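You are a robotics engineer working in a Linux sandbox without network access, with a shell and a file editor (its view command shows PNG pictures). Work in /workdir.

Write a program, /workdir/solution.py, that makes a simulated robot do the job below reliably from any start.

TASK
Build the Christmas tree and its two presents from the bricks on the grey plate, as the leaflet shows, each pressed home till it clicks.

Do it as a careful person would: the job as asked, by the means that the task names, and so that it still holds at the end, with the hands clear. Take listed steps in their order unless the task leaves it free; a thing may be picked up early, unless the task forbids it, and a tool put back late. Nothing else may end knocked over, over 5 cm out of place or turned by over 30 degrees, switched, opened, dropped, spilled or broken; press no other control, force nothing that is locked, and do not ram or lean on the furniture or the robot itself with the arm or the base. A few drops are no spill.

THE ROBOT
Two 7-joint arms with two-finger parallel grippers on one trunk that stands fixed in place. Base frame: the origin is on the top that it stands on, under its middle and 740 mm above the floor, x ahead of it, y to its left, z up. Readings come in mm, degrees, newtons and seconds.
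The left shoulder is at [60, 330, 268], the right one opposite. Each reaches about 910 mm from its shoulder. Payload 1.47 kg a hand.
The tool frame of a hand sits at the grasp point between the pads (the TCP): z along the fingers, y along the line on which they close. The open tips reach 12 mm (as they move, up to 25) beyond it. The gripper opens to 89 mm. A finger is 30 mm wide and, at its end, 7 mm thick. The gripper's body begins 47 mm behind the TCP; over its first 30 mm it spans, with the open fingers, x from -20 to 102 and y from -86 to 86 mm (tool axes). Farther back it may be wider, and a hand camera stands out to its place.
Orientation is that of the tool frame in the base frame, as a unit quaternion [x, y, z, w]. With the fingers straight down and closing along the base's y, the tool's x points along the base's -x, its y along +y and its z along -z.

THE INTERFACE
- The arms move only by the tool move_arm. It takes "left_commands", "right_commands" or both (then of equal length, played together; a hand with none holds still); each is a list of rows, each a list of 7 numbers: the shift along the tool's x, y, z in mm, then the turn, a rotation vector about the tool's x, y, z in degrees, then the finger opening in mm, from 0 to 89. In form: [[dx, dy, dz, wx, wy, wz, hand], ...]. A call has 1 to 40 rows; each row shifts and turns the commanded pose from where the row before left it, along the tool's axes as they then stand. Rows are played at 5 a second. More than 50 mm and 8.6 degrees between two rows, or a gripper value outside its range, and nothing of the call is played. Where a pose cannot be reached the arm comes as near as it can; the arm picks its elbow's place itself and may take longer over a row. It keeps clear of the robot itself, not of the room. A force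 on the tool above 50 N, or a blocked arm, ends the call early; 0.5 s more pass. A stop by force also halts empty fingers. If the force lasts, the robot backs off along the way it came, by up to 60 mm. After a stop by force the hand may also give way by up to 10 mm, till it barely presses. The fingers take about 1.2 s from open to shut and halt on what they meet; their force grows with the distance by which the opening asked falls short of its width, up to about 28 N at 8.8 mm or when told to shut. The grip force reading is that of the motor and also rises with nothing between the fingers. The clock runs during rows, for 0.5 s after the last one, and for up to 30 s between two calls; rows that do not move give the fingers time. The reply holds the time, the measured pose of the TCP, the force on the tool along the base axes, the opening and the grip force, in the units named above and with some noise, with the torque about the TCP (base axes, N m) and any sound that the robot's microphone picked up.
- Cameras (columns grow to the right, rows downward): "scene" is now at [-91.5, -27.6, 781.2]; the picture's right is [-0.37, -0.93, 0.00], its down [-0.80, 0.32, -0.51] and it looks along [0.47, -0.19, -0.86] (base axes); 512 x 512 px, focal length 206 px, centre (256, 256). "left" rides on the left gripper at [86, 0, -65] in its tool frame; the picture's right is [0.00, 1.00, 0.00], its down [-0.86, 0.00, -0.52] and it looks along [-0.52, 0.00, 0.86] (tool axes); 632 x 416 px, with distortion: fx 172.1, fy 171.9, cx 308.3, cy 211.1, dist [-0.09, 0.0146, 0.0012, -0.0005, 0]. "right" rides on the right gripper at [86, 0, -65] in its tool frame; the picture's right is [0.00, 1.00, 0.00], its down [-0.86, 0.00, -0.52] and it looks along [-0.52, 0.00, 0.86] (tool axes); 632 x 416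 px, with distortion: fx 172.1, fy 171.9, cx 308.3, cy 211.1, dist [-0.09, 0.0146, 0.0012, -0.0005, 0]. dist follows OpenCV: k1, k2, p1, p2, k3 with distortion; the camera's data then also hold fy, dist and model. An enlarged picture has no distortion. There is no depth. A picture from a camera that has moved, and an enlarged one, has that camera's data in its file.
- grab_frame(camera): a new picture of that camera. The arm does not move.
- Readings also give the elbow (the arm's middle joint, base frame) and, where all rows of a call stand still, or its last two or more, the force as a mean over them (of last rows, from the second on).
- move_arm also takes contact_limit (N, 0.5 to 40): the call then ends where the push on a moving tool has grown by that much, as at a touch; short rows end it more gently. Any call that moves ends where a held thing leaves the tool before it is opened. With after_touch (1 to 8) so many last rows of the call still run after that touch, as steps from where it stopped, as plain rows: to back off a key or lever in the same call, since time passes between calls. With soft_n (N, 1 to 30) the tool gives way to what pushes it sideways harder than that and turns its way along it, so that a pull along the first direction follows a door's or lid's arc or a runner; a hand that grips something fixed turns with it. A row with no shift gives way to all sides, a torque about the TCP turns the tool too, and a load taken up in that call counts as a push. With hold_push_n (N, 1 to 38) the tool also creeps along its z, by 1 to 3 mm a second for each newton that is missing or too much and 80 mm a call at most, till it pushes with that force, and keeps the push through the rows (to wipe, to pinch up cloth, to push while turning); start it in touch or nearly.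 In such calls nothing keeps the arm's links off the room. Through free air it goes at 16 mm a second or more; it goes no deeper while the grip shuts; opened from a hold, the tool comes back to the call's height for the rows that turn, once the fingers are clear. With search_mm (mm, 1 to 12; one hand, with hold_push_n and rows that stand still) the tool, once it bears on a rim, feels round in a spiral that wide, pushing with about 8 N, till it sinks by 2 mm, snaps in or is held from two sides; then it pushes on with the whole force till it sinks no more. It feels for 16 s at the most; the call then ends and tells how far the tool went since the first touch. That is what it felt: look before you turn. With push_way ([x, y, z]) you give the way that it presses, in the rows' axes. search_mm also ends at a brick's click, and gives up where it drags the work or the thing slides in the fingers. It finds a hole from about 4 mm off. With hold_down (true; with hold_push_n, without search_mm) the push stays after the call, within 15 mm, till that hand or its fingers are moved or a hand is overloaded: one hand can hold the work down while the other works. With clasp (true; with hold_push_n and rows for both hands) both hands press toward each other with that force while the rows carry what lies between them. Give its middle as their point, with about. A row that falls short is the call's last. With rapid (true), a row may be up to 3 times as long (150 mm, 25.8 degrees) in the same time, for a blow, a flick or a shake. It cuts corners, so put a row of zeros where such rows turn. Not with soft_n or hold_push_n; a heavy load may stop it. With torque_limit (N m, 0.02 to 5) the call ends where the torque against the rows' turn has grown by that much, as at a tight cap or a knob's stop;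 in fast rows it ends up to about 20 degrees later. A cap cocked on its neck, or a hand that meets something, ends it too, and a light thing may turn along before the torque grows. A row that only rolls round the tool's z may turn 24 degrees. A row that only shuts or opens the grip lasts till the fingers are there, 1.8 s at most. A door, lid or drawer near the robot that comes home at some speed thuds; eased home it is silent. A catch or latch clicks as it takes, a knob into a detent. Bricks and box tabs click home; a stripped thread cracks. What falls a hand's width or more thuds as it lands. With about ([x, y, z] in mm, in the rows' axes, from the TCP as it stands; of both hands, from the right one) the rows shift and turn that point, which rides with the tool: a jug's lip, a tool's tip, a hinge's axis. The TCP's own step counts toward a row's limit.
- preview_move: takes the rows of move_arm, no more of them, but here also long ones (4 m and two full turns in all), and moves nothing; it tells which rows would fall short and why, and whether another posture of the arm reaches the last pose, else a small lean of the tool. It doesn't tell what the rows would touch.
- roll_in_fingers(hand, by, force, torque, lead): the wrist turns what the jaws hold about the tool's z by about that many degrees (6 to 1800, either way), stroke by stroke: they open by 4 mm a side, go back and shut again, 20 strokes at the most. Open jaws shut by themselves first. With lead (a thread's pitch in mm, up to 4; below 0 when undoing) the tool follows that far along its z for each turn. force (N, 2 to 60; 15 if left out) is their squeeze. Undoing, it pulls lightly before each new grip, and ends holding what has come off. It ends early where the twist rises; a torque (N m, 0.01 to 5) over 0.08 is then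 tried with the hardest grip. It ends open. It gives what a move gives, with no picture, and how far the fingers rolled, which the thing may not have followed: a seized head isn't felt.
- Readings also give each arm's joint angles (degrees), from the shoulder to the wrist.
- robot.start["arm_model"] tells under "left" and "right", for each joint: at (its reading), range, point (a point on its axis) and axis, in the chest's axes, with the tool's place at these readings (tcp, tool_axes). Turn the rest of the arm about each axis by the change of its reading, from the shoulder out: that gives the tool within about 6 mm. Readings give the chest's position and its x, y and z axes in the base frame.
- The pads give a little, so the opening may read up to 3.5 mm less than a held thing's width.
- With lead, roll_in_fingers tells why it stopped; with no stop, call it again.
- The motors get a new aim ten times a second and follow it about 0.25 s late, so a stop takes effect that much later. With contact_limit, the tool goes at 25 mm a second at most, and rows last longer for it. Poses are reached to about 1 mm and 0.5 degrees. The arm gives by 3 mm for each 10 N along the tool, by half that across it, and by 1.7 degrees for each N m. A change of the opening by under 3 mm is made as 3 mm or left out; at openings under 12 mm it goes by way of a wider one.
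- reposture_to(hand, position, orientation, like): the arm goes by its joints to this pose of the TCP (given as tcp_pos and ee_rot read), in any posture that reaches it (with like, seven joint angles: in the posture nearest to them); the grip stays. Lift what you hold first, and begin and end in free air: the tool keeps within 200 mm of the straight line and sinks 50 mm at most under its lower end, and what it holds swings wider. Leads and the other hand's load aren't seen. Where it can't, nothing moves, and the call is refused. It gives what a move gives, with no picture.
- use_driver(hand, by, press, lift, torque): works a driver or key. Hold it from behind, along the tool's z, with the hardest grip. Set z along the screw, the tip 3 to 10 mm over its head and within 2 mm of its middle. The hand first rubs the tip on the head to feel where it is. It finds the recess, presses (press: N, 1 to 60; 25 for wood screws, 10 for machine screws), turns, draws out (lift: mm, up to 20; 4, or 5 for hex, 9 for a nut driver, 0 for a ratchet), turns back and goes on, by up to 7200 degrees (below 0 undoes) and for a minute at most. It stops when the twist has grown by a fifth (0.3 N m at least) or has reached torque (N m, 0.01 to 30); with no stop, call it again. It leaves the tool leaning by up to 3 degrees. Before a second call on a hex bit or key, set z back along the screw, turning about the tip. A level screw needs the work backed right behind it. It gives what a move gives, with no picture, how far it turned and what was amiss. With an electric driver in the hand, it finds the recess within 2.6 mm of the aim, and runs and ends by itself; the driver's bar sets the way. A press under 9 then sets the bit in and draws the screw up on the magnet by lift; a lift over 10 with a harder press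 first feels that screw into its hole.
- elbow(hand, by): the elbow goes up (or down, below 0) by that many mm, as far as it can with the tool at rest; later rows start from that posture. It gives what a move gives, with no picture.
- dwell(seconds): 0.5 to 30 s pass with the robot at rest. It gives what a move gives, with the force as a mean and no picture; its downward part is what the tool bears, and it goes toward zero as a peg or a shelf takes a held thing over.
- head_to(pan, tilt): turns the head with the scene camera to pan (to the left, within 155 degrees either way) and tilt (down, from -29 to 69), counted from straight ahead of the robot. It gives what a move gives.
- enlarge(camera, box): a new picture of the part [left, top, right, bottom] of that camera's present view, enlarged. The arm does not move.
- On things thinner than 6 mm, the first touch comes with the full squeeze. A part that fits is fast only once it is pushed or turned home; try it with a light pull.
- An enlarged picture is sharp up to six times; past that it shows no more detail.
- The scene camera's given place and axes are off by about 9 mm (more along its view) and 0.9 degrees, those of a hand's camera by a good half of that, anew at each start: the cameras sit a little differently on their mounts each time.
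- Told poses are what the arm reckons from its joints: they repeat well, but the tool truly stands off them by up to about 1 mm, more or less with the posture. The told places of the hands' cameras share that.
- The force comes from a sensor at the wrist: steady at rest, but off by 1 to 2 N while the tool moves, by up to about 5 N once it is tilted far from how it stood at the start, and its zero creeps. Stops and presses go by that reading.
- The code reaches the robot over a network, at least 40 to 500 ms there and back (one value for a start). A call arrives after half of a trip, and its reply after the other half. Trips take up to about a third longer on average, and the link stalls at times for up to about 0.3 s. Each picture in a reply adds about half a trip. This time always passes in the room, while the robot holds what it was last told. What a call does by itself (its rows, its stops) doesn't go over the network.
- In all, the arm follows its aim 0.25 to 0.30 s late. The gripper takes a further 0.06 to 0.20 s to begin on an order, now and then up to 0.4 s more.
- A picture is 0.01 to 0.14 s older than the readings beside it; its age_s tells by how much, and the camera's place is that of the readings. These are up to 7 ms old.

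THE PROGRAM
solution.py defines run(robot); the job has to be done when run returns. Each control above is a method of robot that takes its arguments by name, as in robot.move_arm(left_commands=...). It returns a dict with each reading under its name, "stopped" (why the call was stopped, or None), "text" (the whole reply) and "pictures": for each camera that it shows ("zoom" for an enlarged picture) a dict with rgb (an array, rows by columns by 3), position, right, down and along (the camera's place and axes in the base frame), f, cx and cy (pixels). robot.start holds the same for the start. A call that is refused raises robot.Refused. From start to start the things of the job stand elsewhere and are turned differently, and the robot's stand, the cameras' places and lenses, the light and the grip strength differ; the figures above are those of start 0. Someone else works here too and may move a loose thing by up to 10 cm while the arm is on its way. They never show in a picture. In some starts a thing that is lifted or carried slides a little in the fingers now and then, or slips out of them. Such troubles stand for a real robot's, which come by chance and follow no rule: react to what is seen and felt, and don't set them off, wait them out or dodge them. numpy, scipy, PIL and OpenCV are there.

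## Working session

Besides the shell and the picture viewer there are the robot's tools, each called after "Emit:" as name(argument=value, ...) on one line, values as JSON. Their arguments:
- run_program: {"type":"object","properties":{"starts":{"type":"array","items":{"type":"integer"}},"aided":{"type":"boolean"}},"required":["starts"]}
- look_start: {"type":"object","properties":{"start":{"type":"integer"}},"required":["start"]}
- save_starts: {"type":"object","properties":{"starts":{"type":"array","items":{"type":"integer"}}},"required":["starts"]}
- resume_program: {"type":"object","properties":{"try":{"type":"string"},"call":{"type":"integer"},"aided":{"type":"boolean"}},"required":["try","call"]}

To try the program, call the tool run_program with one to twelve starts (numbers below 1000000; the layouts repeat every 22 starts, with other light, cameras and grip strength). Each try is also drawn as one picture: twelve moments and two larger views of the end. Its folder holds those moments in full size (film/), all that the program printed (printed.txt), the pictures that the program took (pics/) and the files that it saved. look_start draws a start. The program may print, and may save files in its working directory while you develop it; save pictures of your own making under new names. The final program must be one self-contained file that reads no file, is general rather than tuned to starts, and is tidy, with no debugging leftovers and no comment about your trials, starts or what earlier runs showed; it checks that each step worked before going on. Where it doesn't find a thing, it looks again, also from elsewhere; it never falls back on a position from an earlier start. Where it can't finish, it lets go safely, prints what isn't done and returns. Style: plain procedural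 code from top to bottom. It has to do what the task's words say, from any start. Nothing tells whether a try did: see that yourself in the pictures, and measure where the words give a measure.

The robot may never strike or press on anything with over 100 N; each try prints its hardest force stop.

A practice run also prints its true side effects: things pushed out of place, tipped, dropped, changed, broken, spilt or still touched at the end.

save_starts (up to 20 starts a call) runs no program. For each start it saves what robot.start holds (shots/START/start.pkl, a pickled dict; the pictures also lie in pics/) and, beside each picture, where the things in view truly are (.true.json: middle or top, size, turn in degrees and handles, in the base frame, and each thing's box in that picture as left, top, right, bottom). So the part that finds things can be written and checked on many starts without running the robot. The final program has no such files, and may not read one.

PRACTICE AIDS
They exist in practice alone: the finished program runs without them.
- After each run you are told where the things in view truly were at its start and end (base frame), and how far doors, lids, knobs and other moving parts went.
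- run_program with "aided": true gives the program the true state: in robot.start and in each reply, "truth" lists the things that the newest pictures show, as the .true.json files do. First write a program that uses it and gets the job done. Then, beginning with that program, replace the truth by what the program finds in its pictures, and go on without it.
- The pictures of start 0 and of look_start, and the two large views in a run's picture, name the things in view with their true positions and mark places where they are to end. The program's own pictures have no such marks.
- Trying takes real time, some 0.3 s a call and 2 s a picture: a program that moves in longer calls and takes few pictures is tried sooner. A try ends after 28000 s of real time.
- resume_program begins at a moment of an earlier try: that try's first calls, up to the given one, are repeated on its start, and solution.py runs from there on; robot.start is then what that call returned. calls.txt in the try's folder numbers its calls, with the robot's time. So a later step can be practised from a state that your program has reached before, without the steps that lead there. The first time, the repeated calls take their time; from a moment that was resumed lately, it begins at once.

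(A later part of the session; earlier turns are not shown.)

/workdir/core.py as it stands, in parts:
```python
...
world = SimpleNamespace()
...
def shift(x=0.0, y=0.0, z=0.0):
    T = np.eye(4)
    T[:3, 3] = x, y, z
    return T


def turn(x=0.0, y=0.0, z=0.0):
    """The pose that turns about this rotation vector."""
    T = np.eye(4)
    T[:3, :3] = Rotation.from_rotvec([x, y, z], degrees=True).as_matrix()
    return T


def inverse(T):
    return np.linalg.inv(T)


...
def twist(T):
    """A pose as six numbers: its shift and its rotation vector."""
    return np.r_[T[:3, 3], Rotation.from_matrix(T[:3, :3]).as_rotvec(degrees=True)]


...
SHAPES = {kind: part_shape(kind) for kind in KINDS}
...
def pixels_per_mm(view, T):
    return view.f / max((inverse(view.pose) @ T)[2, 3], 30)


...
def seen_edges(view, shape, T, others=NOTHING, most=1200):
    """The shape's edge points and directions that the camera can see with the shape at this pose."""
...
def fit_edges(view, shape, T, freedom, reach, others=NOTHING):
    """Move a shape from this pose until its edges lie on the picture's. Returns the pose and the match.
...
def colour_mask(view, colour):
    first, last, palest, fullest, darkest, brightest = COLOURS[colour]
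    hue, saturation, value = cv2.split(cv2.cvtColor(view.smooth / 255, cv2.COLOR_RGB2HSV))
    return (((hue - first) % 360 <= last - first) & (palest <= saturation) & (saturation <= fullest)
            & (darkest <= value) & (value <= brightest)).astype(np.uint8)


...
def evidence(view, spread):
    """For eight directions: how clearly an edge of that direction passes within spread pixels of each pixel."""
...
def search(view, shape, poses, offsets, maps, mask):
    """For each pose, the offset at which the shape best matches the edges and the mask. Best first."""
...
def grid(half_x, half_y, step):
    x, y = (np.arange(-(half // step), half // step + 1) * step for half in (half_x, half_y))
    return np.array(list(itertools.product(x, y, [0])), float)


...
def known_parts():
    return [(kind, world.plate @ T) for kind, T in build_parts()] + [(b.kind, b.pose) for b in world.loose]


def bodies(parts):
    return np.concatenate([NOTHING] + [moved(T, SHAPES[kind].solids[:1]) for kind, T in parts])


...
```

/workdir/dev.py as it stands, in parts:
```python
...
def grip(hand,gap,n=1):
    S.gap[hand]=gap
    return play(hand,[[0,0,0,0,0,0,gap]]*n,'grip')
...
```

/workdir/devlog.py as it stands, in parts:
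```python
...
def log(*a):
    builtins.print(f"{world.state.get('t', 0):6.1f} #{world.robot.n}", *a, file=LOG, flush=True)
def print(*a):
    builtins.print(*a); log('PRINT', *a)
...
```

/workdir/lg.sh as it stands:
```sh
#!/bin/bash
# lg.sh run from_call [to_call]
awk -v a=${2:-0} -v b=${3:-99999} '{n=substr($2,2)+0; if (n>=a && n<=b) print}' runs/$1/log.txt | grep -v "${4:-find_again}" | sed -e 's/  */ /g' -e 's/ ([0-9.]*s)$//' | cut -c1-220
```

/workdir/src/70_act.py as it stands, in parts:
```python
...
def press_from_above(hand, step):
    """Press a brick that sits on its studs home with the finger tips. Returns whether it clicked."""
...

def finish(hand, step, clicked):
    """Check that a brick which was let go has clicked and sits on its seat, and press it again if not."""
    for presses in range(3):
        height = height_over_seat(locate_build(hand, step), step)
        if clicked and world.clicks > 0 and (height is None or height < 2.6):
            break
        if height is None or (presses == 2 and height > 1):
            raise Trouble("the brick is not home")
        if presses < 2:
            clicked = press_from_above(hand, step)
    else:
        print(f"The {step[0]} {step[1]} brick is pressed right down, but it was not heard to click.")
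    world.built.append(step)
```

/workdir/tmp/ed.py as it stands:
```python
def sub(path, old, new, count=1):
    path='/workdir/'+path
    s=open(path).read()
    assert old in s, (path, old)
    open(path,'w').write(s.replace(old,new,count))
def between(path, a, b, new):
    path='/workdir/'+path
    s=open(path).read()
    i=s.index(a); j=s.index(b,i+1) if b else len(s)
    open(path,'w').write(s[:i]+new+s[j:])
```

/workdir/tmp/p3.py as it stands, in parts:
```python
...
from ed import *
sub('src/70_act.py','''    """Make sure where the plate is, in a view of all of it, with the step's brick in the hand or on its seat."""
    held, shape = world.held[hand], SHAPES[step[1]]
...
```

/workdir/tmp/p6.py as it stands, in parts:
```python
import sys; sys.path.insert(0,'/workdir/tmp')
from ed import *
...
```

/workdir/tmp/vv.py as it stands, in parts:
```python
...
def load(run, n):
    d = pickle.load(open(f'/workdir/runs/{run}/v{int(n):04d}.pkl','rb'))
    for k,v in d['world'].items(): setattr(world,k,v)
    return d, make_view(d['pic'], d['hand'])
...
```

```bash
cd /workdir && cat > tmp/p7.py <<'E'
import sys; sys.path.insert(0,'/workdir/tmp')
from ed import *
sub('src/70_act.py','if clicked and world.clicks > 0 and (height is None or height < 2.6):','if world.clicks > 0 and (went_home if height is None else height < 2.6):')
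sub('src/70_act.py','def finish(hand, step, clicked):','def finish(hand, step, went_home):')
sub('src/70_act.py','            clicked = press_from_above(hand, step)\n    else','            went_home = press_from_above(hand, step)\n    else')
E
python3 tmp/p7.py; ./lg.sh 036_start130 245 290 'find_again|search_build' | cut -c1-180 | head -32; cat > tmp/f1.py <<'E'
import glob,re,sys
for f in sorted(sum([glob.glob(f'runs/{p}*/log.txt') for p in sys.argv[1:]],[])):
    L=open(f).read().splitlines(); k=0
    for i,l in enumerate(L):
        if 'DONE' in l: k+=1
        if re.search(r'press \([78],.*click False',l):
            s=[x for x in L[i+1:i+4] if ' sight ' in x]
            b=[x for x in L[i-5:i] if ' sight ' in x]
            g=lambda x: re.sub(r'\s+',' ',re.search(r'off (\[.*?\]) m (\[.*?\]) grip (\[.*?\])',x).expand(r'\1'))
            print(f[9:17],'step',k,'before',g(b[-1]) if b else '', 'after',g(s[0]) if s else '',re.sub(r'\s+',' ',re.search(r'grip (\[.*?\])',s[0])[1]) if s else '')
E
python3 tmp/f1.py 035 036
```

```text
 411.0 #245 move_arm {'hold_push_n': 14.5} stopped: None heard: click {} [[0.9, -1.1, 12.7]]
 414.5 #246 press (7, 14.5, 20.5) click True grip force 27.9
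 414.5 #247 sight off [ 0.75 0.09 0.61 0.41 -0.72 -0.52] m [0.79, 0.85] grip [-2.3 -0.09 32.51 -0.05 1.13 0.35] plate [ 519. 206.8 10. -179.5 0.1]
 414.5 #247 press_held True
 417.8 #250 search_build [ 519. 207. 10.1 -179.4 0.1] 0.80
 417.8 #250 locate_build [ 519. 207. 10.1 -179.4 0.1] 0.8
 417.8 #250 height_over_seat 0.08192665487284154 [0.79, 0.8]
 417.8 #250 build_step DONE ('green', 'slope')
 417.8 #250 plan_pick lim 1 left green 2x2 [877.7 121.6 -2.4 85. 0.8] grip [ -8.8 0. 38.04 23.51 -23.51 -87.75] gap 47 cost 12.8 q [16. 59. -1. 62. -9. 29. 17.]
 426.3 #253 plan_pick lim 1 left green 2x2 [875.9 121.3 0. 85. 1.1] grip [-19.31 -0. 32.65 35.18 -35.18 -84.92] gap 47 cost 14.5 q [ 18. 55. -7. 78. -29. 5. 40.]
 433.0 #255 plan_pick lim 1 left green 2x2 [875.9 120.7 0.1 85. 0.3] grip [ -8.8 0. 38.04 23.51 -23.51 -87.75] gap 47 cost 12.8 q [16. 60. -1. 60. -9. 31. 17.]
 439.5 #257 plan_pick lim 1 left green 2x2 [875.7 121.4 0.5 85.1 1.5] grip [-19.31 -0. 32.65 35.18 -35.18 -84.92] gap 47 cost 14.5 q [ 18. 55. -7. 77. -28. 5. 39.]
 446.1 #259 plan_pick lim 1 left green 2x2 [876.1 120.8 0. 84.9 0.4] grip [ -8.8 -0. 38.04 23.51 -23.51 -87.75] gap 47 cost 12.8 q [16. 60. -1. 60. -8. 31. 17.]
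 452.3 #261 build_step TROUBLE it keeps turning up elsewhere
 452.3 #261 PRINT Trouble with the green 2x2 brick: it keeps turning up elsewhere.
 457.1 #264 find_again board [ 521.3 204.6 0. -179.8 0. ] 0.99
 457.1 #265 find_again leaflet [ 491.9 -107. 0. -175. 0. ] 0.99
 457.1 #266 search_build [ 519.5 206.8 11.1 -179.6 0.4] 0.71
 457.1 #268 identify red [697. 208. 20.] 1502 None False -> 2x2 [696.8 208.7 11.6 -14.6 0.4] 0.89
 457.1 #268 identify yellow [762. 250. 20.] 704 None False -> round [770.2 249. 10.6 7.5 0.6] 0.82
 457.1 #269 identify green [868. 125. 20.] 1669 None False -> 2x2 [878.1 119. -1.4 -5.3 0.9] 0.81
 457.1 #271 identify blue [258. 303. 20.] 1643 None False -> 2x2 [259.1 303.7 11.4 66.9 0.5] 0.89
 457.1 #271 survey 4 missing {}
 457.1 #271 plan_pick lim 1 left green 2x2 [878.1 119. -1.4 -5.3 0.9] grip [-19.31 0. 32.65 -0. -45. 0. ] gap 47 cost 14.5 q [ 20. 56. -10. 79. -30. 1. 42.]
 474.2 #274 identify green [873. 122. 20.] 860 None False -> 2x2 [875.8 121. -0.7 85. 0.3] 0.83
 474.2 #274 plan_pick lim 1 left green 2x2 [875.8 121. -0.7 85. 0.3] grip [-19.31 0. 32.65 35.18 -35.18 -84.92] gap 47 cost 14.5 q [ 19. 55. -8. 78. -31. 3. 42.]
 486.1 #279 look_at_held [-18.91 -0.19 32.05 35.49 -35.37 -84.96] 0.87 gap 31.6
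 486.1 #279 plan_put_down [631.6 116.9 10. 120. 0. ] [631.6 116.9 10. 120. 0. ]
 490.1 #281 look_at_held [-18.92 -0.11 32.07 35.54 -35.12 -85.19] 0.87 gap 31.6
 498.0 #285 put_down [631.6 116.9 10. 120. 0. ]
 498.0 #285 plan_pick lim 1 left green 2x2 [631.6 116.9 10. 120. 0. ] grip [ -0. -0. 32.65 -0. 0. -90. ] gap 47 cost 0.0 q [20. 34. -0. 90. 0. 55. 50.]
 502.9 #289 plan_pick lim 1 left green 2x2 [631.6 116.1 10.7 119.9 0.8] grip [ -0. -0. 32.65 -0. 0. -90. ] gap 47 cost 0.0 q [20. 35. 0. 90. 1. 56. 50.]
start105 step 0 before [-0.98 0.29 7.49 -0.12 0.21 -0.11] after [ -9.73 -0.05 -11.25 -0.36 54.53 -0.23] [ 10.21 -0.03 39.8 -81.62 0.47 -160.16]
start105 step 10 before [-0.43 0.1 7.13 0.31 -0.11 -0.01] after [-0.42 1.83 3.69 0.29 -0.28 -0.83] [-3.6 -0.05 31.4 0.11 0.18 0.37]
start111 step 8 before [ 0.24 -0.77 7.69 -0.03 0.01 -0.22] after [ 0.48 -1.09 4.17 0.35 0.01 0.29] [ 0.16 -0.34 32.74 -0.15 0.2 -89.8 ]
start111 step 8 before [ 0.43 -0.91 7.25 0.24 -0. 0.31] after [ 0.6 -1.3 4.3 0.31 0.24 -0.27] [ 0.22 -0.35 32.67 -0.14 0.21 -89.7 ]
start112 step 11 before [-0.83 0.42 7.34 -0.01 0.28 -0.12] after [ 0.73 0.5 3.51 -0.02 0.49 -0.1 ] [-4.05 0.21 33.06 0.22 0.45 -0.48]
start114 step 1 before [-1.05 -0.59 6.7 0.26 0.02 0.13] after [-0.06 0.08 0.35 0.2 -0.66 -0.06] [ 9.83 0.21 33.13 0. -0.32 -0.08]
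start114 step 6 before [ 0.14 -0.48 7.6 -0.28 -0.28 0.22] after [ 1.4 -0.09 3.92 0.45 2. 0.43] [-1.56 0.34 33.87 -0.45 11.71 0.27]
start115 step 8 before [ 0.17 0.51 6.99 -0.25 -0.26 -0.1 ] after [-0.34 0.2 3.59 0.06 -0.15 -0.28] [ 2.61 0.14 34.82 -0.1 -0.85 -0.08]
start115 step 10 before [-0.33 0.47 7.45 0.02 -0.21 -0.1 ] after [ 0.77 0.27 3.75 0.15 0.36 -0.21] [ 5.56 0.11 35.83 0.17 12.68 -0.38]
start116 step 10 before [ 0.63 -0.58 7.03 0.27 0.07 -0.35] after [ 0.61 0.24 3.5 -0.53 -0.51 0.21] [-3.64 -0.08 32.71 0.19 0.06 89.85]
start117 step 6 before [ 0.69 0.05 7.59 0.08 -0.12 0.11] after [ 1.23 0.22 3.99 -0.43 0.72 -0.02] [ 0.26 -0.42 32.51 -0.27 -0.14 -179.07]
start117 step 10 before [ 0.14 -0.87 7.06 -0.04 -0.07 -0.04] after [ 0.44 0.3 3.86 0.31 0.35 -0.33] [ 5.68 -0.35 35.32 -0.1 12.44 0.23]
start119 step 0 before [ 0.38 0.26 7.19 0.31 0.1 -0.13] after [-0.23 -0.02 0.52 0. 1.1 0.25] [-2.69 -0.45 38.17 0.91 14.79 0.48]
start121 step 5 before [-0.64 -0.07 7.48 0.17 -0.37 0.21] after [ 0.78 0.34 3.94 0.15 0.19 -0.34] [ 9.08 -0.18 33.59 0.19 -0.54 0.1 ]
start121 step 11 before [ 0.01 -0.39 8.07 0.17 0.25 -0.23] after [ 0.15 -0.32 3.66 0.42 -0.1 -0.08] [ -3.92 -0.03 33.26 -0.36 0.54 -90.07]
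start122 step 8 before [ 0.6 -0.09 6.92 0.03 0.01 0.16] after [-0.39 -1.35 3.6 0.31 0.04 0.35] [ -0.91 -0.21 33.5 -0.33 0.28 -89.83]
start125 step 7 before [ 1.42 0.21 7.13 -0.08 0.12 0.02] after [-0.44 0.11 3.83 0.49 0.13 0.32] [ 3.18 -0.16 32.68 -0.12 0.06 -179.91]
start125 step 8 before [ 1.25 -0.56 6.46 -0.18 0. 0.74] after [ 0.18 -1.2 3.92 -0.05 -0.15 0.3 ] [-1.09 -0.1 35.53 -0. 1.33 -0.11]
start125 step 10 before [ 0.45 0.03 8.19 0.28 0.15 -0.2 ] after [ 0.37 -0.12 3.81 -0.32 0.49 -0.25] [-3.99 -0.14 33.5 -0.06 0.69 0.14]
start125 step 11 before [ 0.65 0.44 8.24 -0.05 -0.4 0.21] after [ 1.2 0.1 3.72 -0.4 0.33 0.19] [-10.85 -0.07 33.36 0.2 0.24 90.05]
start126 step 7 before [ 2.55 0.1 7.05 -0.07 -0.13 -0.45] after [ 0.57 1.19 4.24 -0.38 0.09 0.25] [ 3.81 0.07 33.09 0.18 -0.23 -179.66]
start126 step 7 before [ 2.51 0. 7.2 0.09 0.2 -0.12] after [ 0.48 1.28 4.35 -0.36 -0.02 -0.24] [ 3.86 0.09 33.02 0.15 -0.2 -179.77]
start126 step 10 before [-0.04 0.63 6.83 0.05 -0.31 0.31] after [ 1.14 0.15 3.59 0.04 0.1 -0.31] [-3.2 0.16 32.98 -0.05 0.69 -0.23]
start126 step 11 before [-0.16 0.01 7.09 -0.11 -0.17 -0.25] after [ 0.44 -0.42 3.5 0.09 0.17 0.29] [-3.63 0.31 32.85 -0.02 0.47 -0.32]
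start128 step 8 before [ 0.5 0.18 6.91 0.04 -0.79 0.09] after [ 1.15 -0.54 3.61 -0.19 -0.18 -0. ] [-0.56 0.14 33.81 0.05 1.12 -0.53]
start129 step 3 before [ 2.1 -0.26 6.99 -0.06 0.1 -0.06] after [-0.17 -1.42 4.36 0.18 0.87 -0.03] [-1.94 0.32 32.29 -0.04 -0.29 0.42]
start129 step 11 before [-0.47 -0.45 7.19 -0.05 -0.09 0.01] after [-0.47 -1.05 3.74 0.12 0.2 0.18] [ -4.37 0.31 33.53 -0.22 0.17 -90.11]
start130 step 10 before [ 0.07 -0.29 7.11 0.04 -0.22 -0.03] after [-0.2 -0.55 3.52 0.46 -0.44 0.06] [-3.27 -0.15 34.09 -0.08 0.99 -0.11]
start131 step 5 before [-0.38 0.08 7.52 0.05 -0.09 0.17] after [ 0.39 1.25 3.88 -0.1 0.02 -0.27] [-0.2 -0.03 33.43 0.03 0.43 0.03]
start132 step 5 before [ 0.54 0.21 6.6 0.22 -0.12 -0.18] after [-1.3 0.37 4.22 -0.15 -0.13 -0.03] [ -0.06 -0.18 32.63 0.13 -0.25 -179.78]
start134 step 1 before [ 0.13 -0.2 7.22 0.05 0.12 0.02] after [-0.89 0.36 3.87 0.8 -0.03 0.14] [ 5.25 0.23 35.58 19.37 1. 178.59]
start134 step 7 before [ 2.02 -0.01 6.85 0.15 0.02 -0.09] after [-0.61 0.83 4.32 -0.37 0.21 0.48] [ 3.05 0.12 31.9 0.73 0.14 179.78]
start134 step 10 before [-0.72 -0.34 6.81 -0.27 0.29 -0.25] after [-1.02 -0.26 3.75 -0.03 -0.1 -0.22] [ -3.03 0.17 33.71 2.21 -0.05 179.55]
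```

```bash
cd /workdir && ./lg.sh 035_start105 50 85 'find_again|search_build' | cut -c1-180; python3 tmp/vv.py -o 035_start105 $(ls runs/035_start105 | grep '^v00[5-7]' | sed -e 's/v00//' -e 's/.pkl//' | tail -6)
```

```text
 102.7 #52 look_at_held [ 0.87 0.04 32.6 0.46 0. -179.92] 0.88 gap 31.7
 104.8 #54 search_build [ 481.3 -206.3 10.4 -0.6 0.2] 0.92
 104.8 #54 locate_build [ 481.4 -206.3 10.4 -0.6 0.2] 0.92
 104.8 #55 sight off [-0.52 -0.83 20.8 -0.09 0.09 -0.09] m [0.88, 0.91] grip [ 0.74 0.07 32.64 0.71 0. -179.99] plate [ 481.3 -206.4 10.2 -0.6 0.2]
 108.2 #57 sight off [-0.98 0.29 7.49 -0.12 0.21 -0.11] m [0.9, 0.92] grip [ 0.8 0.07 32.58 0.53 0. -179.97] plate [ 480.5 -206.2 9.8 -0.5 0.3]
 112.5 #59 touch_down True [ 0.13 0.41 3.69 0.14 0.19 -179.99]
 121.6 #63 press (8, 17, 24, 28) click False grip force 21.3
 121.6 #64 sight off [ -9.73 -0.05 -11.25 -0.36 54.53 -0.23] m [0.88, 0.75] grip [ 10.21 -0.03 39.8 -81.62 0.47 -160.16] plate [ 480.9 -205.9 10. -0.5 0.3]
 121.6 #64 press_held False
 125.4 #67 search_build [ 480.9 -205.9 10.1 -0.5 0.2] 0.92
 125.4 #67 locate_build [ 480.9 -205.9 10.1 -0.5 0.2] 0.92
 125.4 #67 height_over_seat 0.5443750300045817 [0.84, 0.84]
 135.2 #71 touch_down True None
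 137.9 #73 move_arm {'hold_push_n': 23} stopped: None heard: click {} [[-1.9, 0.6, 23.0]]
 141.7 #74 press (11, 23, 32, 38) click True grip force 0.1
 144.9 #76 press_from_above True
 144.9 #77 search_build [ 480.7 -205.7 10. -0.5 0.4] 0.91
 144.9 #77 locate_build [ 480.7 -205.7 10. -0.5 0.4] 0.91
 144.9 #77 height_over_seat 0.21904235030349198 [0.8, 0.8]
 144.9 #77 build_step DONE ('red', '2x4')
 144.9 #77 plan_pick lim 1 right green 2x6 [ 648.1 -270.5 10.1 0.5 0.1] grip [ 0. 0. 32.65 -0. 0. -0. ] gap 47 cost 0.0 q [ 6. 31. 0. 96. 0. 53. 5.]
 149.9 #80 plan_pick lim 1 right green 2x6 [ 648. -270.9 10.2 0.6 0.4] grip [-0. -0. 32.65 -0. 0. -0. ] gap 47 cost 0.0 q [ 6. 31. -0. 95. -0. 54. 5.]
 157.7 #85 look_at_held [-0.13 0.06 32.96 0.04 0.03 -0.06] 0.9 gap 31.7
```

View /workdir/tmp/a.png

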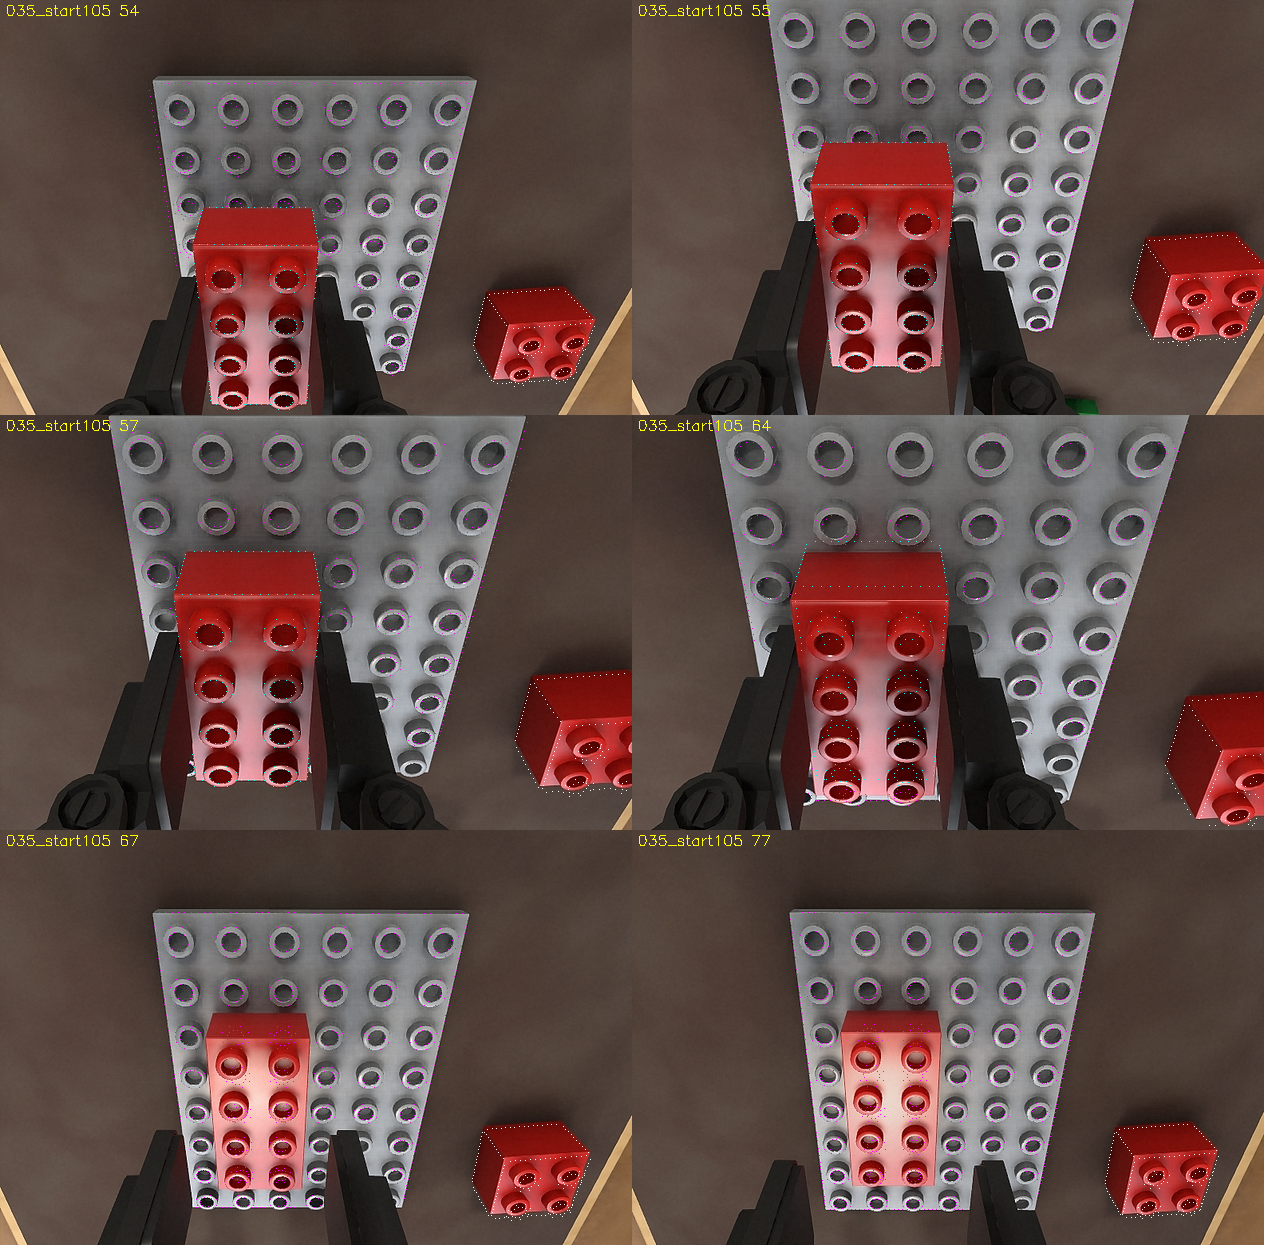

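```bash
cd /workdir && cat > tmp/h3.py <<'E'
import sys; sys.path.insert(0,'/workdir/tmp')
from vv import *
np.set_printoptions(precision=2, suppress=True, linewidth=220)
d,view=load('035_start105',64)
hand=d['hand']; held=world.held[hand]; shape=SHAPES[held.kind]
axes = np.abs(held.grip[:3, :3])
freedom, others = np.r_[(3, 1, 3) @ axes, (0.15, 0.7, 0.7) @ axes], bodies(known_parts()[1:])
T0=view.tool@held.grip
for reach in (2,4,6):
    T, match = fit_edges(view, shape, T0, freedom, reach, others); print(reach,twist(inverse(T0)@T),match,len(seen_edges(view,shape,T,others)[0]))
pivot = view.tool @ shift(z=18)
poses = [pivot @ turn(y=angle) @ shift(z=-18) @ held.grip for angle in range(-60, 61, 6)]
offsets = grid(20, 16, 2)[:, [0, 2, 1]] @ view.tool[:3, :3].T
maps = evidence(view, 1.4 * pixels_per_mm(view, T))
found = search(view, shape, poses, offsets, maps, colour_mask(view, held.colour) | colour_mask(view, "glare"))
for s,T in found[:7]:
    F,m=fit_edges(view,shape,T,(3,3,3,4,4,4),2.5,others)
    print(round(s,2),twist(inverse(T0)@T),'->',twist(inverse(T0)@F),round(m,2),len(seen_edges(view,shape,F,others)[0]))
E
OMP_NUM_THREADS=1 python3 tmp/h3.py; python3 - <<'E'
import glob,re,numpy as np
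for f in sorted(glob.glob('/workdir/runs/03*/log.txt')):
    last=None
    for l in open(f):
        m=re.search(r'plan_pick .* grip \[([^\]]*)\]',l) or re.search(r'look_at_held \[([^\]]*)\]',l) or re.search(r'sight .* grip \[([^\]]*)\]',l)
        if m:
            from scipy.spatial.transform import Rotation as R
            g=np.array(m[1].split(),float)
            if last is not None and 'plan_pick' not in l:
                a=np.degrees((R.from_rotvec(g[3:],degrees=True)*R.from_rotvec(last[3:],degrees=True).inv()).magnitude()); d=np.linalg.norm(g[:3]-last[:3])
                if a>7 or d>6: print(f[14:27],l.split()[1],l.split()[2],round(a),round(d,1),end=' | ')
            last=g
E
```

```text
2 [-1.31  0.76  0.33 -0.02 -0.53  0.33] 0.31313759148704307 261
4 [-1.24  0.74  0.29 -0.01 -0.5   0.32] 0.3147415404360018 261
6 [ 0.33 -0.01  4.62  0.01 -0.19  0.03] 0.8761074445620779 245
1.39 [-7.52 -0.   -9.3  -0.03 54.    0.  ] -> [-9.45 -0.1  -7.16 -0.33 54.34 -0.22] 0.88 310
1.35 [ 5.54  0.    1.96  0.   -6.   -0.  ] -> [ 0.36  0.02  4.6   0.09 -0.22  0.04] 0.88 245
1.34 [-1.96 -0.    6.01 -0.   -0.   -0.  ] -> [ 0.32  0.02  4.64  0.1  -0.19  0.04] 0.88 247
1.33 [-5.01 -0.    0.51 -0.01 12.    0.  ] -> [-5.35  0.09  0.24 -0.26 12.7   0.65] 0.36 244
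1.32 [-3.48 -0.    6.18 -0.    6.    0.  ] -> [ 0.3   0.02  4.65  0.09 -0.18  0.04] 0.88 247
1.29 [ 1.67  0.   15.25 -0.02 36.    0.  ] -> [ 1.5  -0.71 16.8  -0.04 32.93  0.53] 0.55 246
1.28 [-16.63  -0.01 -10.48  -0.03  48.     0.  ] -> [-17.13   2.16  -9.74   4.65  47.23   0.4 ] 0.47 237
031_start7/lo #448 sight 45 11.7 | 035_start105/ #64 sight 54 11.9 | 036_start132/ #335 sight 46 4.9 | 036_start132/ #337 look_at_held 1 6.7 | 
```

```bash
cd /workdir && wc -l src/*.py && cat src/70_act.py
```

```text
   60 src/00_head.py
  195 src/10_geom.py
  213 src/20_arm.py
   86 src/30_move.py
  151 src/40_see.py
   63 src/42_search.py
  143 src/50_bricks.py
  153 src/55_survey.py
  204 src/60_plan.py
  280 src/70_act.py
   95 src/80_run.py
 1643 total
# ---------------------------------------------------------------- picking, putting down and pressing in

def look_at_held(hand, also=np.zeros((0, 3))):
    """A view of the held brick and of these points. The grip is measured in it."""
    held = world.held[hand]
    shape = SHAPES[held.kind]
    view = look(hand, np.r_[apply(tool_pose(hand) @ held.grip, shape.corners * 1.3 - 3 * UP), also])
    axes = np.abs(held.grip[:3, :3])  # flat between the pads, it can only slide along them and turn in their plane
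    freedom, others = np.r_[(3, 1, 3) @ axes, (0.15, 0.7, 0.7) @ axes], bodies(known_parts()[1:])
    T, match = fit_edges(view, shape, view.tool @ held.grip, freedom, 2, others)
    if match < 0.68:
        pivot = view.tool @ shift(z=18)
        poses = [pivot @ turn(y=angle) @ shift(z=-18) @ held.grip for angle in range(-60, 61, 6)]
        offsets = grid(20, 16, 2)[:, [0, 2, 1]] @ view.tool[:3, :3].T
        maps = evidence(view, 1.4 * pixels_per_mm(view, T))
        found = search(view, shape, poses, offsets, maps, colour_mask(view, held.colour) | colour_mask(view, "glare"))
        slid, better = best_fit(view, shape, found, (3, 3, 3, 4, 4, 4), 2.5, others)
        if better > max(match + 0.08, 0.66):
            T, match = slid, better
    if match < 0.5:
        raise Trouble("the brick is not seen between the fingers")
    held.grip = inverse(view.tool) @ T
    return view


def pick(plan):
    """Take the brick, lift it and see how it sits in the fingers."""
    hand, grasp = plan.hand, plan.grasp
    set_gap(hand, grasp.gap)
    if move_straight(hand, grasp.tool @ shift(z=-22)) or move_straight(hand, grasp.tool, contact_limit=6):
        raise Trouble("the fingers met something beside the brick")
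    if deviation(grasp.tool, tool_pose(hand)) > 3:
        raise Trouble("the hand did not get to the brick")
    set_gap(hand, 0)
    if abs(world.state[hand + "_finger_gap"] - grasp.width + 1) > 4:
        raise Trouble("the fingers did not close on the brick")
    forget(plan.brick)
    world.last_grasp = None
    world.held[hand] = SimpleNamespace(colour=plan.brick.colour, kind=plan.brick.kind, limit=plan.limit,
                                       grip=grasp.grip, width=grasp.width)
    up, back = (45, 0) if tilt(grasp.tool @ FINGERS_DOWN) < 20 else (20, 40)
    if move_straight(hand, shift(z=up) @ tool_pose(hand) @ shift(z=-back), step=15):
        raise Trouble(f"lifting the brick failed: {world.state['stopped']}")
    look_at_held(hand)


def over_plate(brick):
    corners = apply(inverse(world.plate) @ brick.pose, SHAPES[brick.kind].corners)
    return (np.abs(corners[:, :2]) < SHAPES["plate"].half).all(1).any()


def choose_pick(step, near, lenient):
    """A plan for a stray brick on the plate, else for the step's brick nearest to a pose, else for one in its way."""
    bricks = sorted(world.loose, key=lambda brick: apart(brick.pose, near))
    wanted = [brick for brick in bricks if belongs(brick, step)]
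    if not wanted:
        raise Trouble("it is not in sight")
    beside = sorted((b for b in bricks if not belongs(b, step) and apart(b.pose, wanted[0].pose) < 90),
                    key=lambda brick: apart(brick.pose, wanted[0].pose))
    for choice in (list(filter(over_plate, bricks)), wanted, beside):
        plan = plan_pick(choice, lenient)
        if plan:
            return plan
    world.shunned.clear()
    raise Trouble("no hand can take it")


def approach(step, lenient):
    """Bring a hand to the next brick to take, look at it, and return the plan that holds for how it lies now."""
    seen_from = None
    for _ in range(5):
        plan = choose_pick(step, world.plate if seen_from is None else seen_from, lenient)
        hand, look_from = plan.hand, plan.grasp.tool @ shift(z=-LOOK_BACK)
        if seen_from is not None and deviation(look_from, tool_pose(hand)) < 12:
            return plan
        park(other(hand))
        if hand not in world.calibrated:
            calibrate(hand)
        set_gap(hand, plan.grasp.gap)
        world.last_grasp = hand, plan.grasp.tool
        travel(hand, plan.joints)
        seen_from = plan.brick.pose
        update_bricks(look(hand, around(middle(seen_from), SHAPES[plan.brick.kind].half[0] + 50)))
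        if any(missing == step[:2] for missing in missing_bricks()):
            update_bricks(look(hand, around(middle(seen_from), 160)))
    raise Trouble("it keeps turning up elsewhere")


def carry(hand, pose, height):
    """Take the held brick to this height over a pose, in a posture from which it can go straight down."""
    held = world.held[hand]
    joints, fine = reachable(hand, descent(pose @ inverse(held.grip), height), hand_spheres(held.width), -2)
    if not fine[0]:
        raise Trouble("the arm can't carry the brick there")
    travel(hand, joints[0])


def let_go(hand):
    """Open the fingers a little and draw them back."""
    set_gap(hand, min(89, round(world.state[hand + "_finger_gap"]) + 9))
    world.held[hand] = None
    move_straight(hand, tool_pose(hand) @ shift(z=-DRAW_BACK))


def put_down(hand):
    """Set the held brick down on a free part of the board, as near to upright as it can be."""
    held = world.held[hand]
    pose, brick = plan_put_down(hand)
    world.used_places.append(brick.pose)
    carry(hand, pose, 45)
    look_at_held(hand)
    if not move_straight(hand, shift(z=8) @ pose @ inverse(held.grip), contact_limit=8):
        move_straight(hand, shift(z=-3) @ pose @ inverse(held.grip), step=1.5, contact_limit=3)
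    let_go(hand)
    world.loose.append(brick)


def fit_build(view, others, radius=12):
    """Find the plate, and what is built on it up to the next brick's top, within this radius of where it was."""
    ceiling = seat(STEPS[len(world.built)])[2, 3] + HEIGHT + STUD + 1
    fit = fit_edges(view, build_shape(ceiling), world.plate, (4, 4, 2, 0.3, 0.3, 3), 3, others)
    if fit[1] < 0.74 or radius > PITCH:  # one stud off, it would look much the same
        angles = np.linspace(-1, 1, 1 + 2 * (radius // 12 + 3)) * (radius / 5 + 6)
        fit = max(fit, search_build(view, world.plate, radius, angles, others, ceiling), key=lambda fit: fit[1])
    if fit[1] < 0.58:
        raise Trouble("the plate is not where it was")
    world.plate = fit[0]


def sight(hand, target):
    """Measure the held brick and the build in one view. Returns the brick's pose as seen from its target."""
    held, corners = world.held[hand], build_shape().corners
    beneath = corners[corners[:, 2] > target[2, 3] - 42]
    beneath = np.clip(beneath, target[:3, 3] - 60, target[:3, 3] + [60, 60, 25])
    view = look_at_held(hand, apply(world.plate, beneath))
    brick = view.tool @ held.grip
    fit_build(view, np.r_[moved(brick, SHAPES[held.kind].solids), loose_bodies()])
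    return inverse(world.plate @ target) @ brick


def locate_build(hand, step):
    """Make sure where the plate is, in a view of all of it, with the step's brick in the hand or on its seat."""
    held, shape, corners = world.held[hand], SHAPES[step[1]], build_shape().corners
    corners = np.r_[corners[corners[:, 2] < seat(step)[2, 3] + 2 * HEIGHT] * [1.3, 1.4, 1],
                    apply(seat(step), shape.corners * 1.4)]
    view = look(hand, apply(world.plate, corners))
    brick = view.tool @ held.grip if held else world.plate @ seat(step) @ shift(z=1)
    others = np.r_[moved(brick, shape.solids), loose_bodies()]
    try:
        fit_build(view, others, 20)
    except Trouble:  # someone may have moved it
        view = look(hand, np.r_[around(world.plate[:3, 3], 190), apply(world.plate, corners)])
        fit_build(view, others, 115)
    return view


def touch_down(hand, depth):
    """Lower the tool gently until it touches something. Returns whether it did."""
    return move_straight(hand, shift(*(-depth * world.plate[:3, 2])) @ world.aim[hand], step=0.8, contact_limit=3)


def press(hand, forces):
    """Push down on the build with these forces in turn, giving way sideways. Returns whether a brick clicked."""
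    start, world.clicks = tool_pose(hand), 0
    for force in forces:
        down = -world.plate[:3, 2] @ tool_pose(hand)[:3, :3]
        stopped = play(hand, np.zeros((8, 6)), hold_push_n=force, soft_n=1, push_way=down.tolist())
        if world.clicks > 0 or stopped or start[2, 3] - tool_pose(hand)[2, 3] > STUD + 2:
            break
    relax(hand)
    return world.clicks > 0


def leans_on_neighbour(step):
    """Whether a step's brick stands back to back with one that is built already."""
    return step[1] == "slope" and any(built[4] == step[4] for built in world.built)


def line_up(hand, step, target, height):
    """Bring the held brick to this height over its target, and correct it by eye until it hangs true."""
    held = world.held[hand]
    wanted = target @ shift(2 * leans_on_neighbour(step), 0, height)  # it comes down clear of the neighbour
    for _ in range(4):
        goal = world.plate @ wanted @ inverse(held.grip)
        if move_straight(hand, goal, contact_limit=8):
            raise Trouble("the brick met something on its way down")
        sight(hand, target)
        if deviation(world.plate @ wanted, goal @ held.grip) < 1:
            return


def press_held(hand, step, target):
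    """Find the studs with the held brick and press it onto them. Returns whether it clicked home."""
    held, caught, misjudged = world.held[hand], False, np.zeros(2)
    snug = np.array([-0.5 * leans_on_neighbour(step), 0])  # the neighbour's side guides it
    for nudge in ((0, 0), (0, 0), (0.7, 0), (-0.7, 0), (0, 0.7), (0, -0.7), (1.3, 0), (-1.3, 0)):
        if not caught:
            line_up(hand, step, target, 7)
            move_straight(hand, world.plate @ target @ shift(*(snug + misjudged + nudge), 6) @ inverse(held.grip))
        touch_down(hand, 9)
        if press(hand, (8, 17, 24, 28) if KINDS[held.kind][0] > 2 else (7, 14.5, 20.5)):
            world.plate = tool_pose(hand) @ held.grip @ inverse(target)
            return sight(hand, target)[2, 3] < 1.2
        height = sight(hand, target)[2, 3]
        if height < 2.9 or caught:
            return False
        # It stands on the studs, so any other height is an error in depth, along the camera's line of sight.
        eye = (inverse(world.plate @ target) @ tool_pose(hand) @ world.mount[hand])[:3, 3]
        misjudged = np.clip(eye[:2] / eye[2] * (height - STUD), -1, 1)
        move_straight(hand, shift(z=3) @ tool_pose(hand))
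        caught = sight(hand, target)[2, 3] < height + 1  # the plate has come along
    raise Trouble("it does not go onto its studs")


def hover(hand, step, target):
    """Carry the held brick over its target. Returns whether the plate and the grip are still as expected."""
    held = world.held[hand]
    expected = world.plate @ target @ inverse(held.grip)
    carry(hand, world.plate @ target, hover_height(step))
    locate_build(hand, step)
    sight(hand, target)
    return deviation(expected, world.plate @ target @ inverse(held.grip)) < 4


def place(hand, step, target):
    """Lower the held brick to its target, press it on and let go of it. Returns whether it clicked home."""
    if hover_height(step) > 25:  # it has neighbours to pass
        line_up(hand, step, target, hover_height(step))
    clicked = press_held(hand, step, target)
    let_go(hand)
    return clicked


def height_over_seat(view, step):
    """How high this step's brick sits over its seat in this view, or None if it is not there."""
    colour, shape, T = step[0], SHAPES[step[1]], world.plate @ seat(step)
    others = np.r_[bodies((kind, world.plate @ at) for kind, at in build_parts()), loose_bodies()]
    fits = [fit_edges(view, shape, T @ shift(z=z), (0.3, 0.3, 2, 2, 2, 1), 1.2, others) for z in (0, 3)]
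    seen, match = max(fits, key=lambda fit: fit[1])
    off = inverse(T) @ seen
    covered = silhouette(view, apply(seen, shape.corners)) > 0
    if match > 0.6 and apart(off, np.eye(4)) < 1.5 and colour_mask(view, colour)[covered].mean() > 0.12:
        return apply(off, rectangle(*shape.half, 0))[:, 2].max()
    return None


def press_from_above(hand, step):
    """Press a brick that sits on its studs home with the finger tips. Returns whether it clicked."""
    tips = np.array([world.plate @ seat(step) @ shift(z=HEIGHT + 2 * STUD + 5) @ turn(z=angle) @ FINGERS_DOWN
                     for angle in range(0, 360, 180 if step[1] == "slope" else 90)])
    tools = tips @ shift(z=-tip_reach(9))
    joints, fine = reachable(hand, [shift(z=20) @ tools, tools], hand_spheres(44), 3)
    if not fine.any():
        raise Trouble("the finger tips can't get on top of the brick")
    best = np.argmin(np.where(fine, np.abs(joints - joint_angles(hand)).max(1), np.inf))
    travel(hand, joints[best])
    set_gap(hand, 9)
    move_straight(hand, tools[best], contact_limit=6)
    touch_down(hand, 13)
    clicked = press(hand, (11, 23, 32, 38))
    move_straight(hand, shift(z=25) @ tools[best])
    set_gap(hand, 44)
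    return clicked


def finish(hand, step, went_home):
    """Check that a brick which was let go has clicked and sits on its seat, and press it again if not."""
    for presses in range(3):
        height = height_over_seat(locate_build(hand, step), step)
        if world.clicks > 0 and (went_home if height is None else height < 2.6):
            break
        if height is None or (presses == 2 and height > 1):
            raise Trouble("the brick is not home")
        if presses < 2:
            went_home = press_from_above(hand, step)
    else:
        print(f"The {step[0]} {step[1]} brick is pressed right down, but it was not heard to click.")
    world.built.append(step)
```

```bash
cd /workdir && cat src/80_run.py && cat tmp/h3.py && cat tmp/ed.py
```

```text
# ---------------------------------------------------------------- the job from start to end

def sits_on_seat(brick, step):
    off = inverse(world.plate @ seat(step)) @ brick.pose
    symmetry = KINDS[brick.kind][2]
    return (belongs(brick, step) and np.linalg.norm(off[:3, 3] - [0, 0, 2]) < 4 and tilt(off) < 10
            and abs((heading(off) + symmetry / 2) % symmetry - symmetry / 2) < 5)


def build_step(step):
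    """Fetch the step's brick, regrasp it until it is held well, and press it in."""
    if any(sits_on_seat(brick, step) for brick in world.loose):
        world.loose = [brick for brick in world.loose if not sits_on_seat(brick, step)]
        hand = next(hand for hand in nearer_hands() if hand in world.calibrated)
        park(other(hand))
        finish(hand, step, press_from_above(hand, step))
        return
    hand = None
    for round_ in range(8):
        if hand is None or world.held[hand] is None:
            plan = approach(step, round_ > 0)
            pick(plan)
            hand = plan.hand
        held = world.held[hand]
        target = plan_place(hand, step, held.grip, 1, round_ > 0) if belongs(held, step) else None
        if target is None:
            put_down(hand)
        elif hover(hand, step, target):
            finish(hand, step, place(hand, step, target))
            return
    raise Trouble("it could not be taken squarely")


def back_off():
    """After trouble: shun the grasp that failed, raise the hands, and put down what they still hold."""
    if world.last_grasp:
        world.shunned.append(world.last_grasp)
        world.last_grasp = None
    for hand in HANDS:
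        if world.held[hand] and world.state[hand + "_finger_gap"] < 12:
            world.held[hand] = None
        if hand_room(tool_pose(hand), carried_spheres(hand), obstacles())[0] < 30:
            if not world.held[hand]:
                set_gap(hand, max(44, min(89, round(world.state[hand + "_finger_gap"]) + 4)))
            move_straight(hand, shift(z=20) @ tool_pose(hand) @ shift(z=-DRAW_BACK))
        if world.held[hand]:
            put_down(hand)


def attempt(what, action, *arguments):
    """Run an action. Returns whether it went well; if not, says what went wrong."""
    try:
        action(*arguments)
    except (Trouble, world.robot.Refused) as trouble:
        print(f"Trouble with {what}: {trouble}.")
        return False
    return True


def set_out():
    """Raise the hands out of the head camera's view, and find everything."""
    for hand in HANDS:
        move_straight(hand, shift(z=max(0, 430 - tool_pose(hand)[2, 3])) @ tool_pose(hand))
    find_board_and_leaflet()
    world.plate = world.board  # until the plate is found
    for hand in HANDS:
        park(hand)
    survey()


def run(robot):
    world.robot, world.state, world.lenses = robot, robot.start, robot.start["pictures"]
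    world.mount = {hand: inverse(tool_pose(hand)) @ told_pose(world.lenses[hand]) for hand in HANDS}
    world.correction = {camera: np.eye(4) for camera in (*HANDS, "scene")}
    world.aim = {hand: tool_pose(hand) for hand in HANDS}
    world.gap, world.held = {hand: 89 for hand in HANDS}, {hand: None for hand in HANDS}
    world.built, world.loose, world.calibrated = [], [], set()
    world.shunned, world.used_places, world.last_grasp, world.clicks = [], [], None, 0
    if not any(attempt("finding the things", set_out) for _ in range(2)):
        print("Nothing is built.")
        return
    for step in STEPS:
        for _ in range(6):
            if attempt(f"the {step[0]} {step[1]} brick", build_step, step):
                break
            for _ in range(3):
                if attempt("backing off", back_off):
                    break
            attempt("looking around", survey)
        else:
            break
    for hand in HANDS:
        attempt(f"parking the {hand} arm", park, hand)
    for colour, kind, *_ in STEPS[len(world.built):]:
        print(f"Not built in: the {colour} {kind} brick.")
import sys; sys.path.insert(0,'/workdir/tmp')
from vv import *
np.set_printoptions(precision=2, suppress=True, linewidth=220)
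d,view=load('035_start105',64)
hand=d['hand']; held=world.held[hand]; shape=SHAPES[held.kind]
axes = np.abs(held.grip[:3, :3])
freedom, others = np.r_[(3, 1, 3) @ axes, (0.15, 0.7, 0.7) @ axes], bodies(known_parts()[1:])
T0=view.tool@held.grip
for reach in (2,4,6):
    T, match = fit_edges(view, shape, T0, freedom, reach, others); print(reach,twist(inverse(T0)@T),match,len(seen_edges(view,shape,T,others)[0]))
pivot = view.tool @ shift(z=18)
poses = [pivot @ turn(y=angle) @ shift(z=-18) @ held.grip for angle in range(-60, 61, 6)]
offsets = grid(20, 16, 2)[:, [0, 2, 1]] @ view.tool[:3, :3].T
maps = evidence(view, 1.4 * pixels_per_mm(view, T))
found = search(view, shape, poses, offsets, maps, colour_mask(view, held.colour) | colour_mask(view, "glare"))
for s,T in found[:7]:
    F,m=fit_edges(view,shape,T,(3,3,3,4,4,4),2.5,others)
    print(round(s,2),twist(inverse(T0)@T),'->',twist(inverse(T0)@F),round(m,2),len(seen_edges(view,shape,F,others)[0]))
def sub(path, old, new, count=1):
    path='/workdir/'+path
    s=open(path).read()
    assert old in s, (path, old)
    open(path,'w').write(s.replace(old,new,count))
def between(path, a, b, new):
    path='/workdir/'+path
    s=open(path).read()
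    i=s.index(a); j=s.index(b,i+1) if b else len(s)
    open(path,'w').write(s[:i]+new+s[j:])
```

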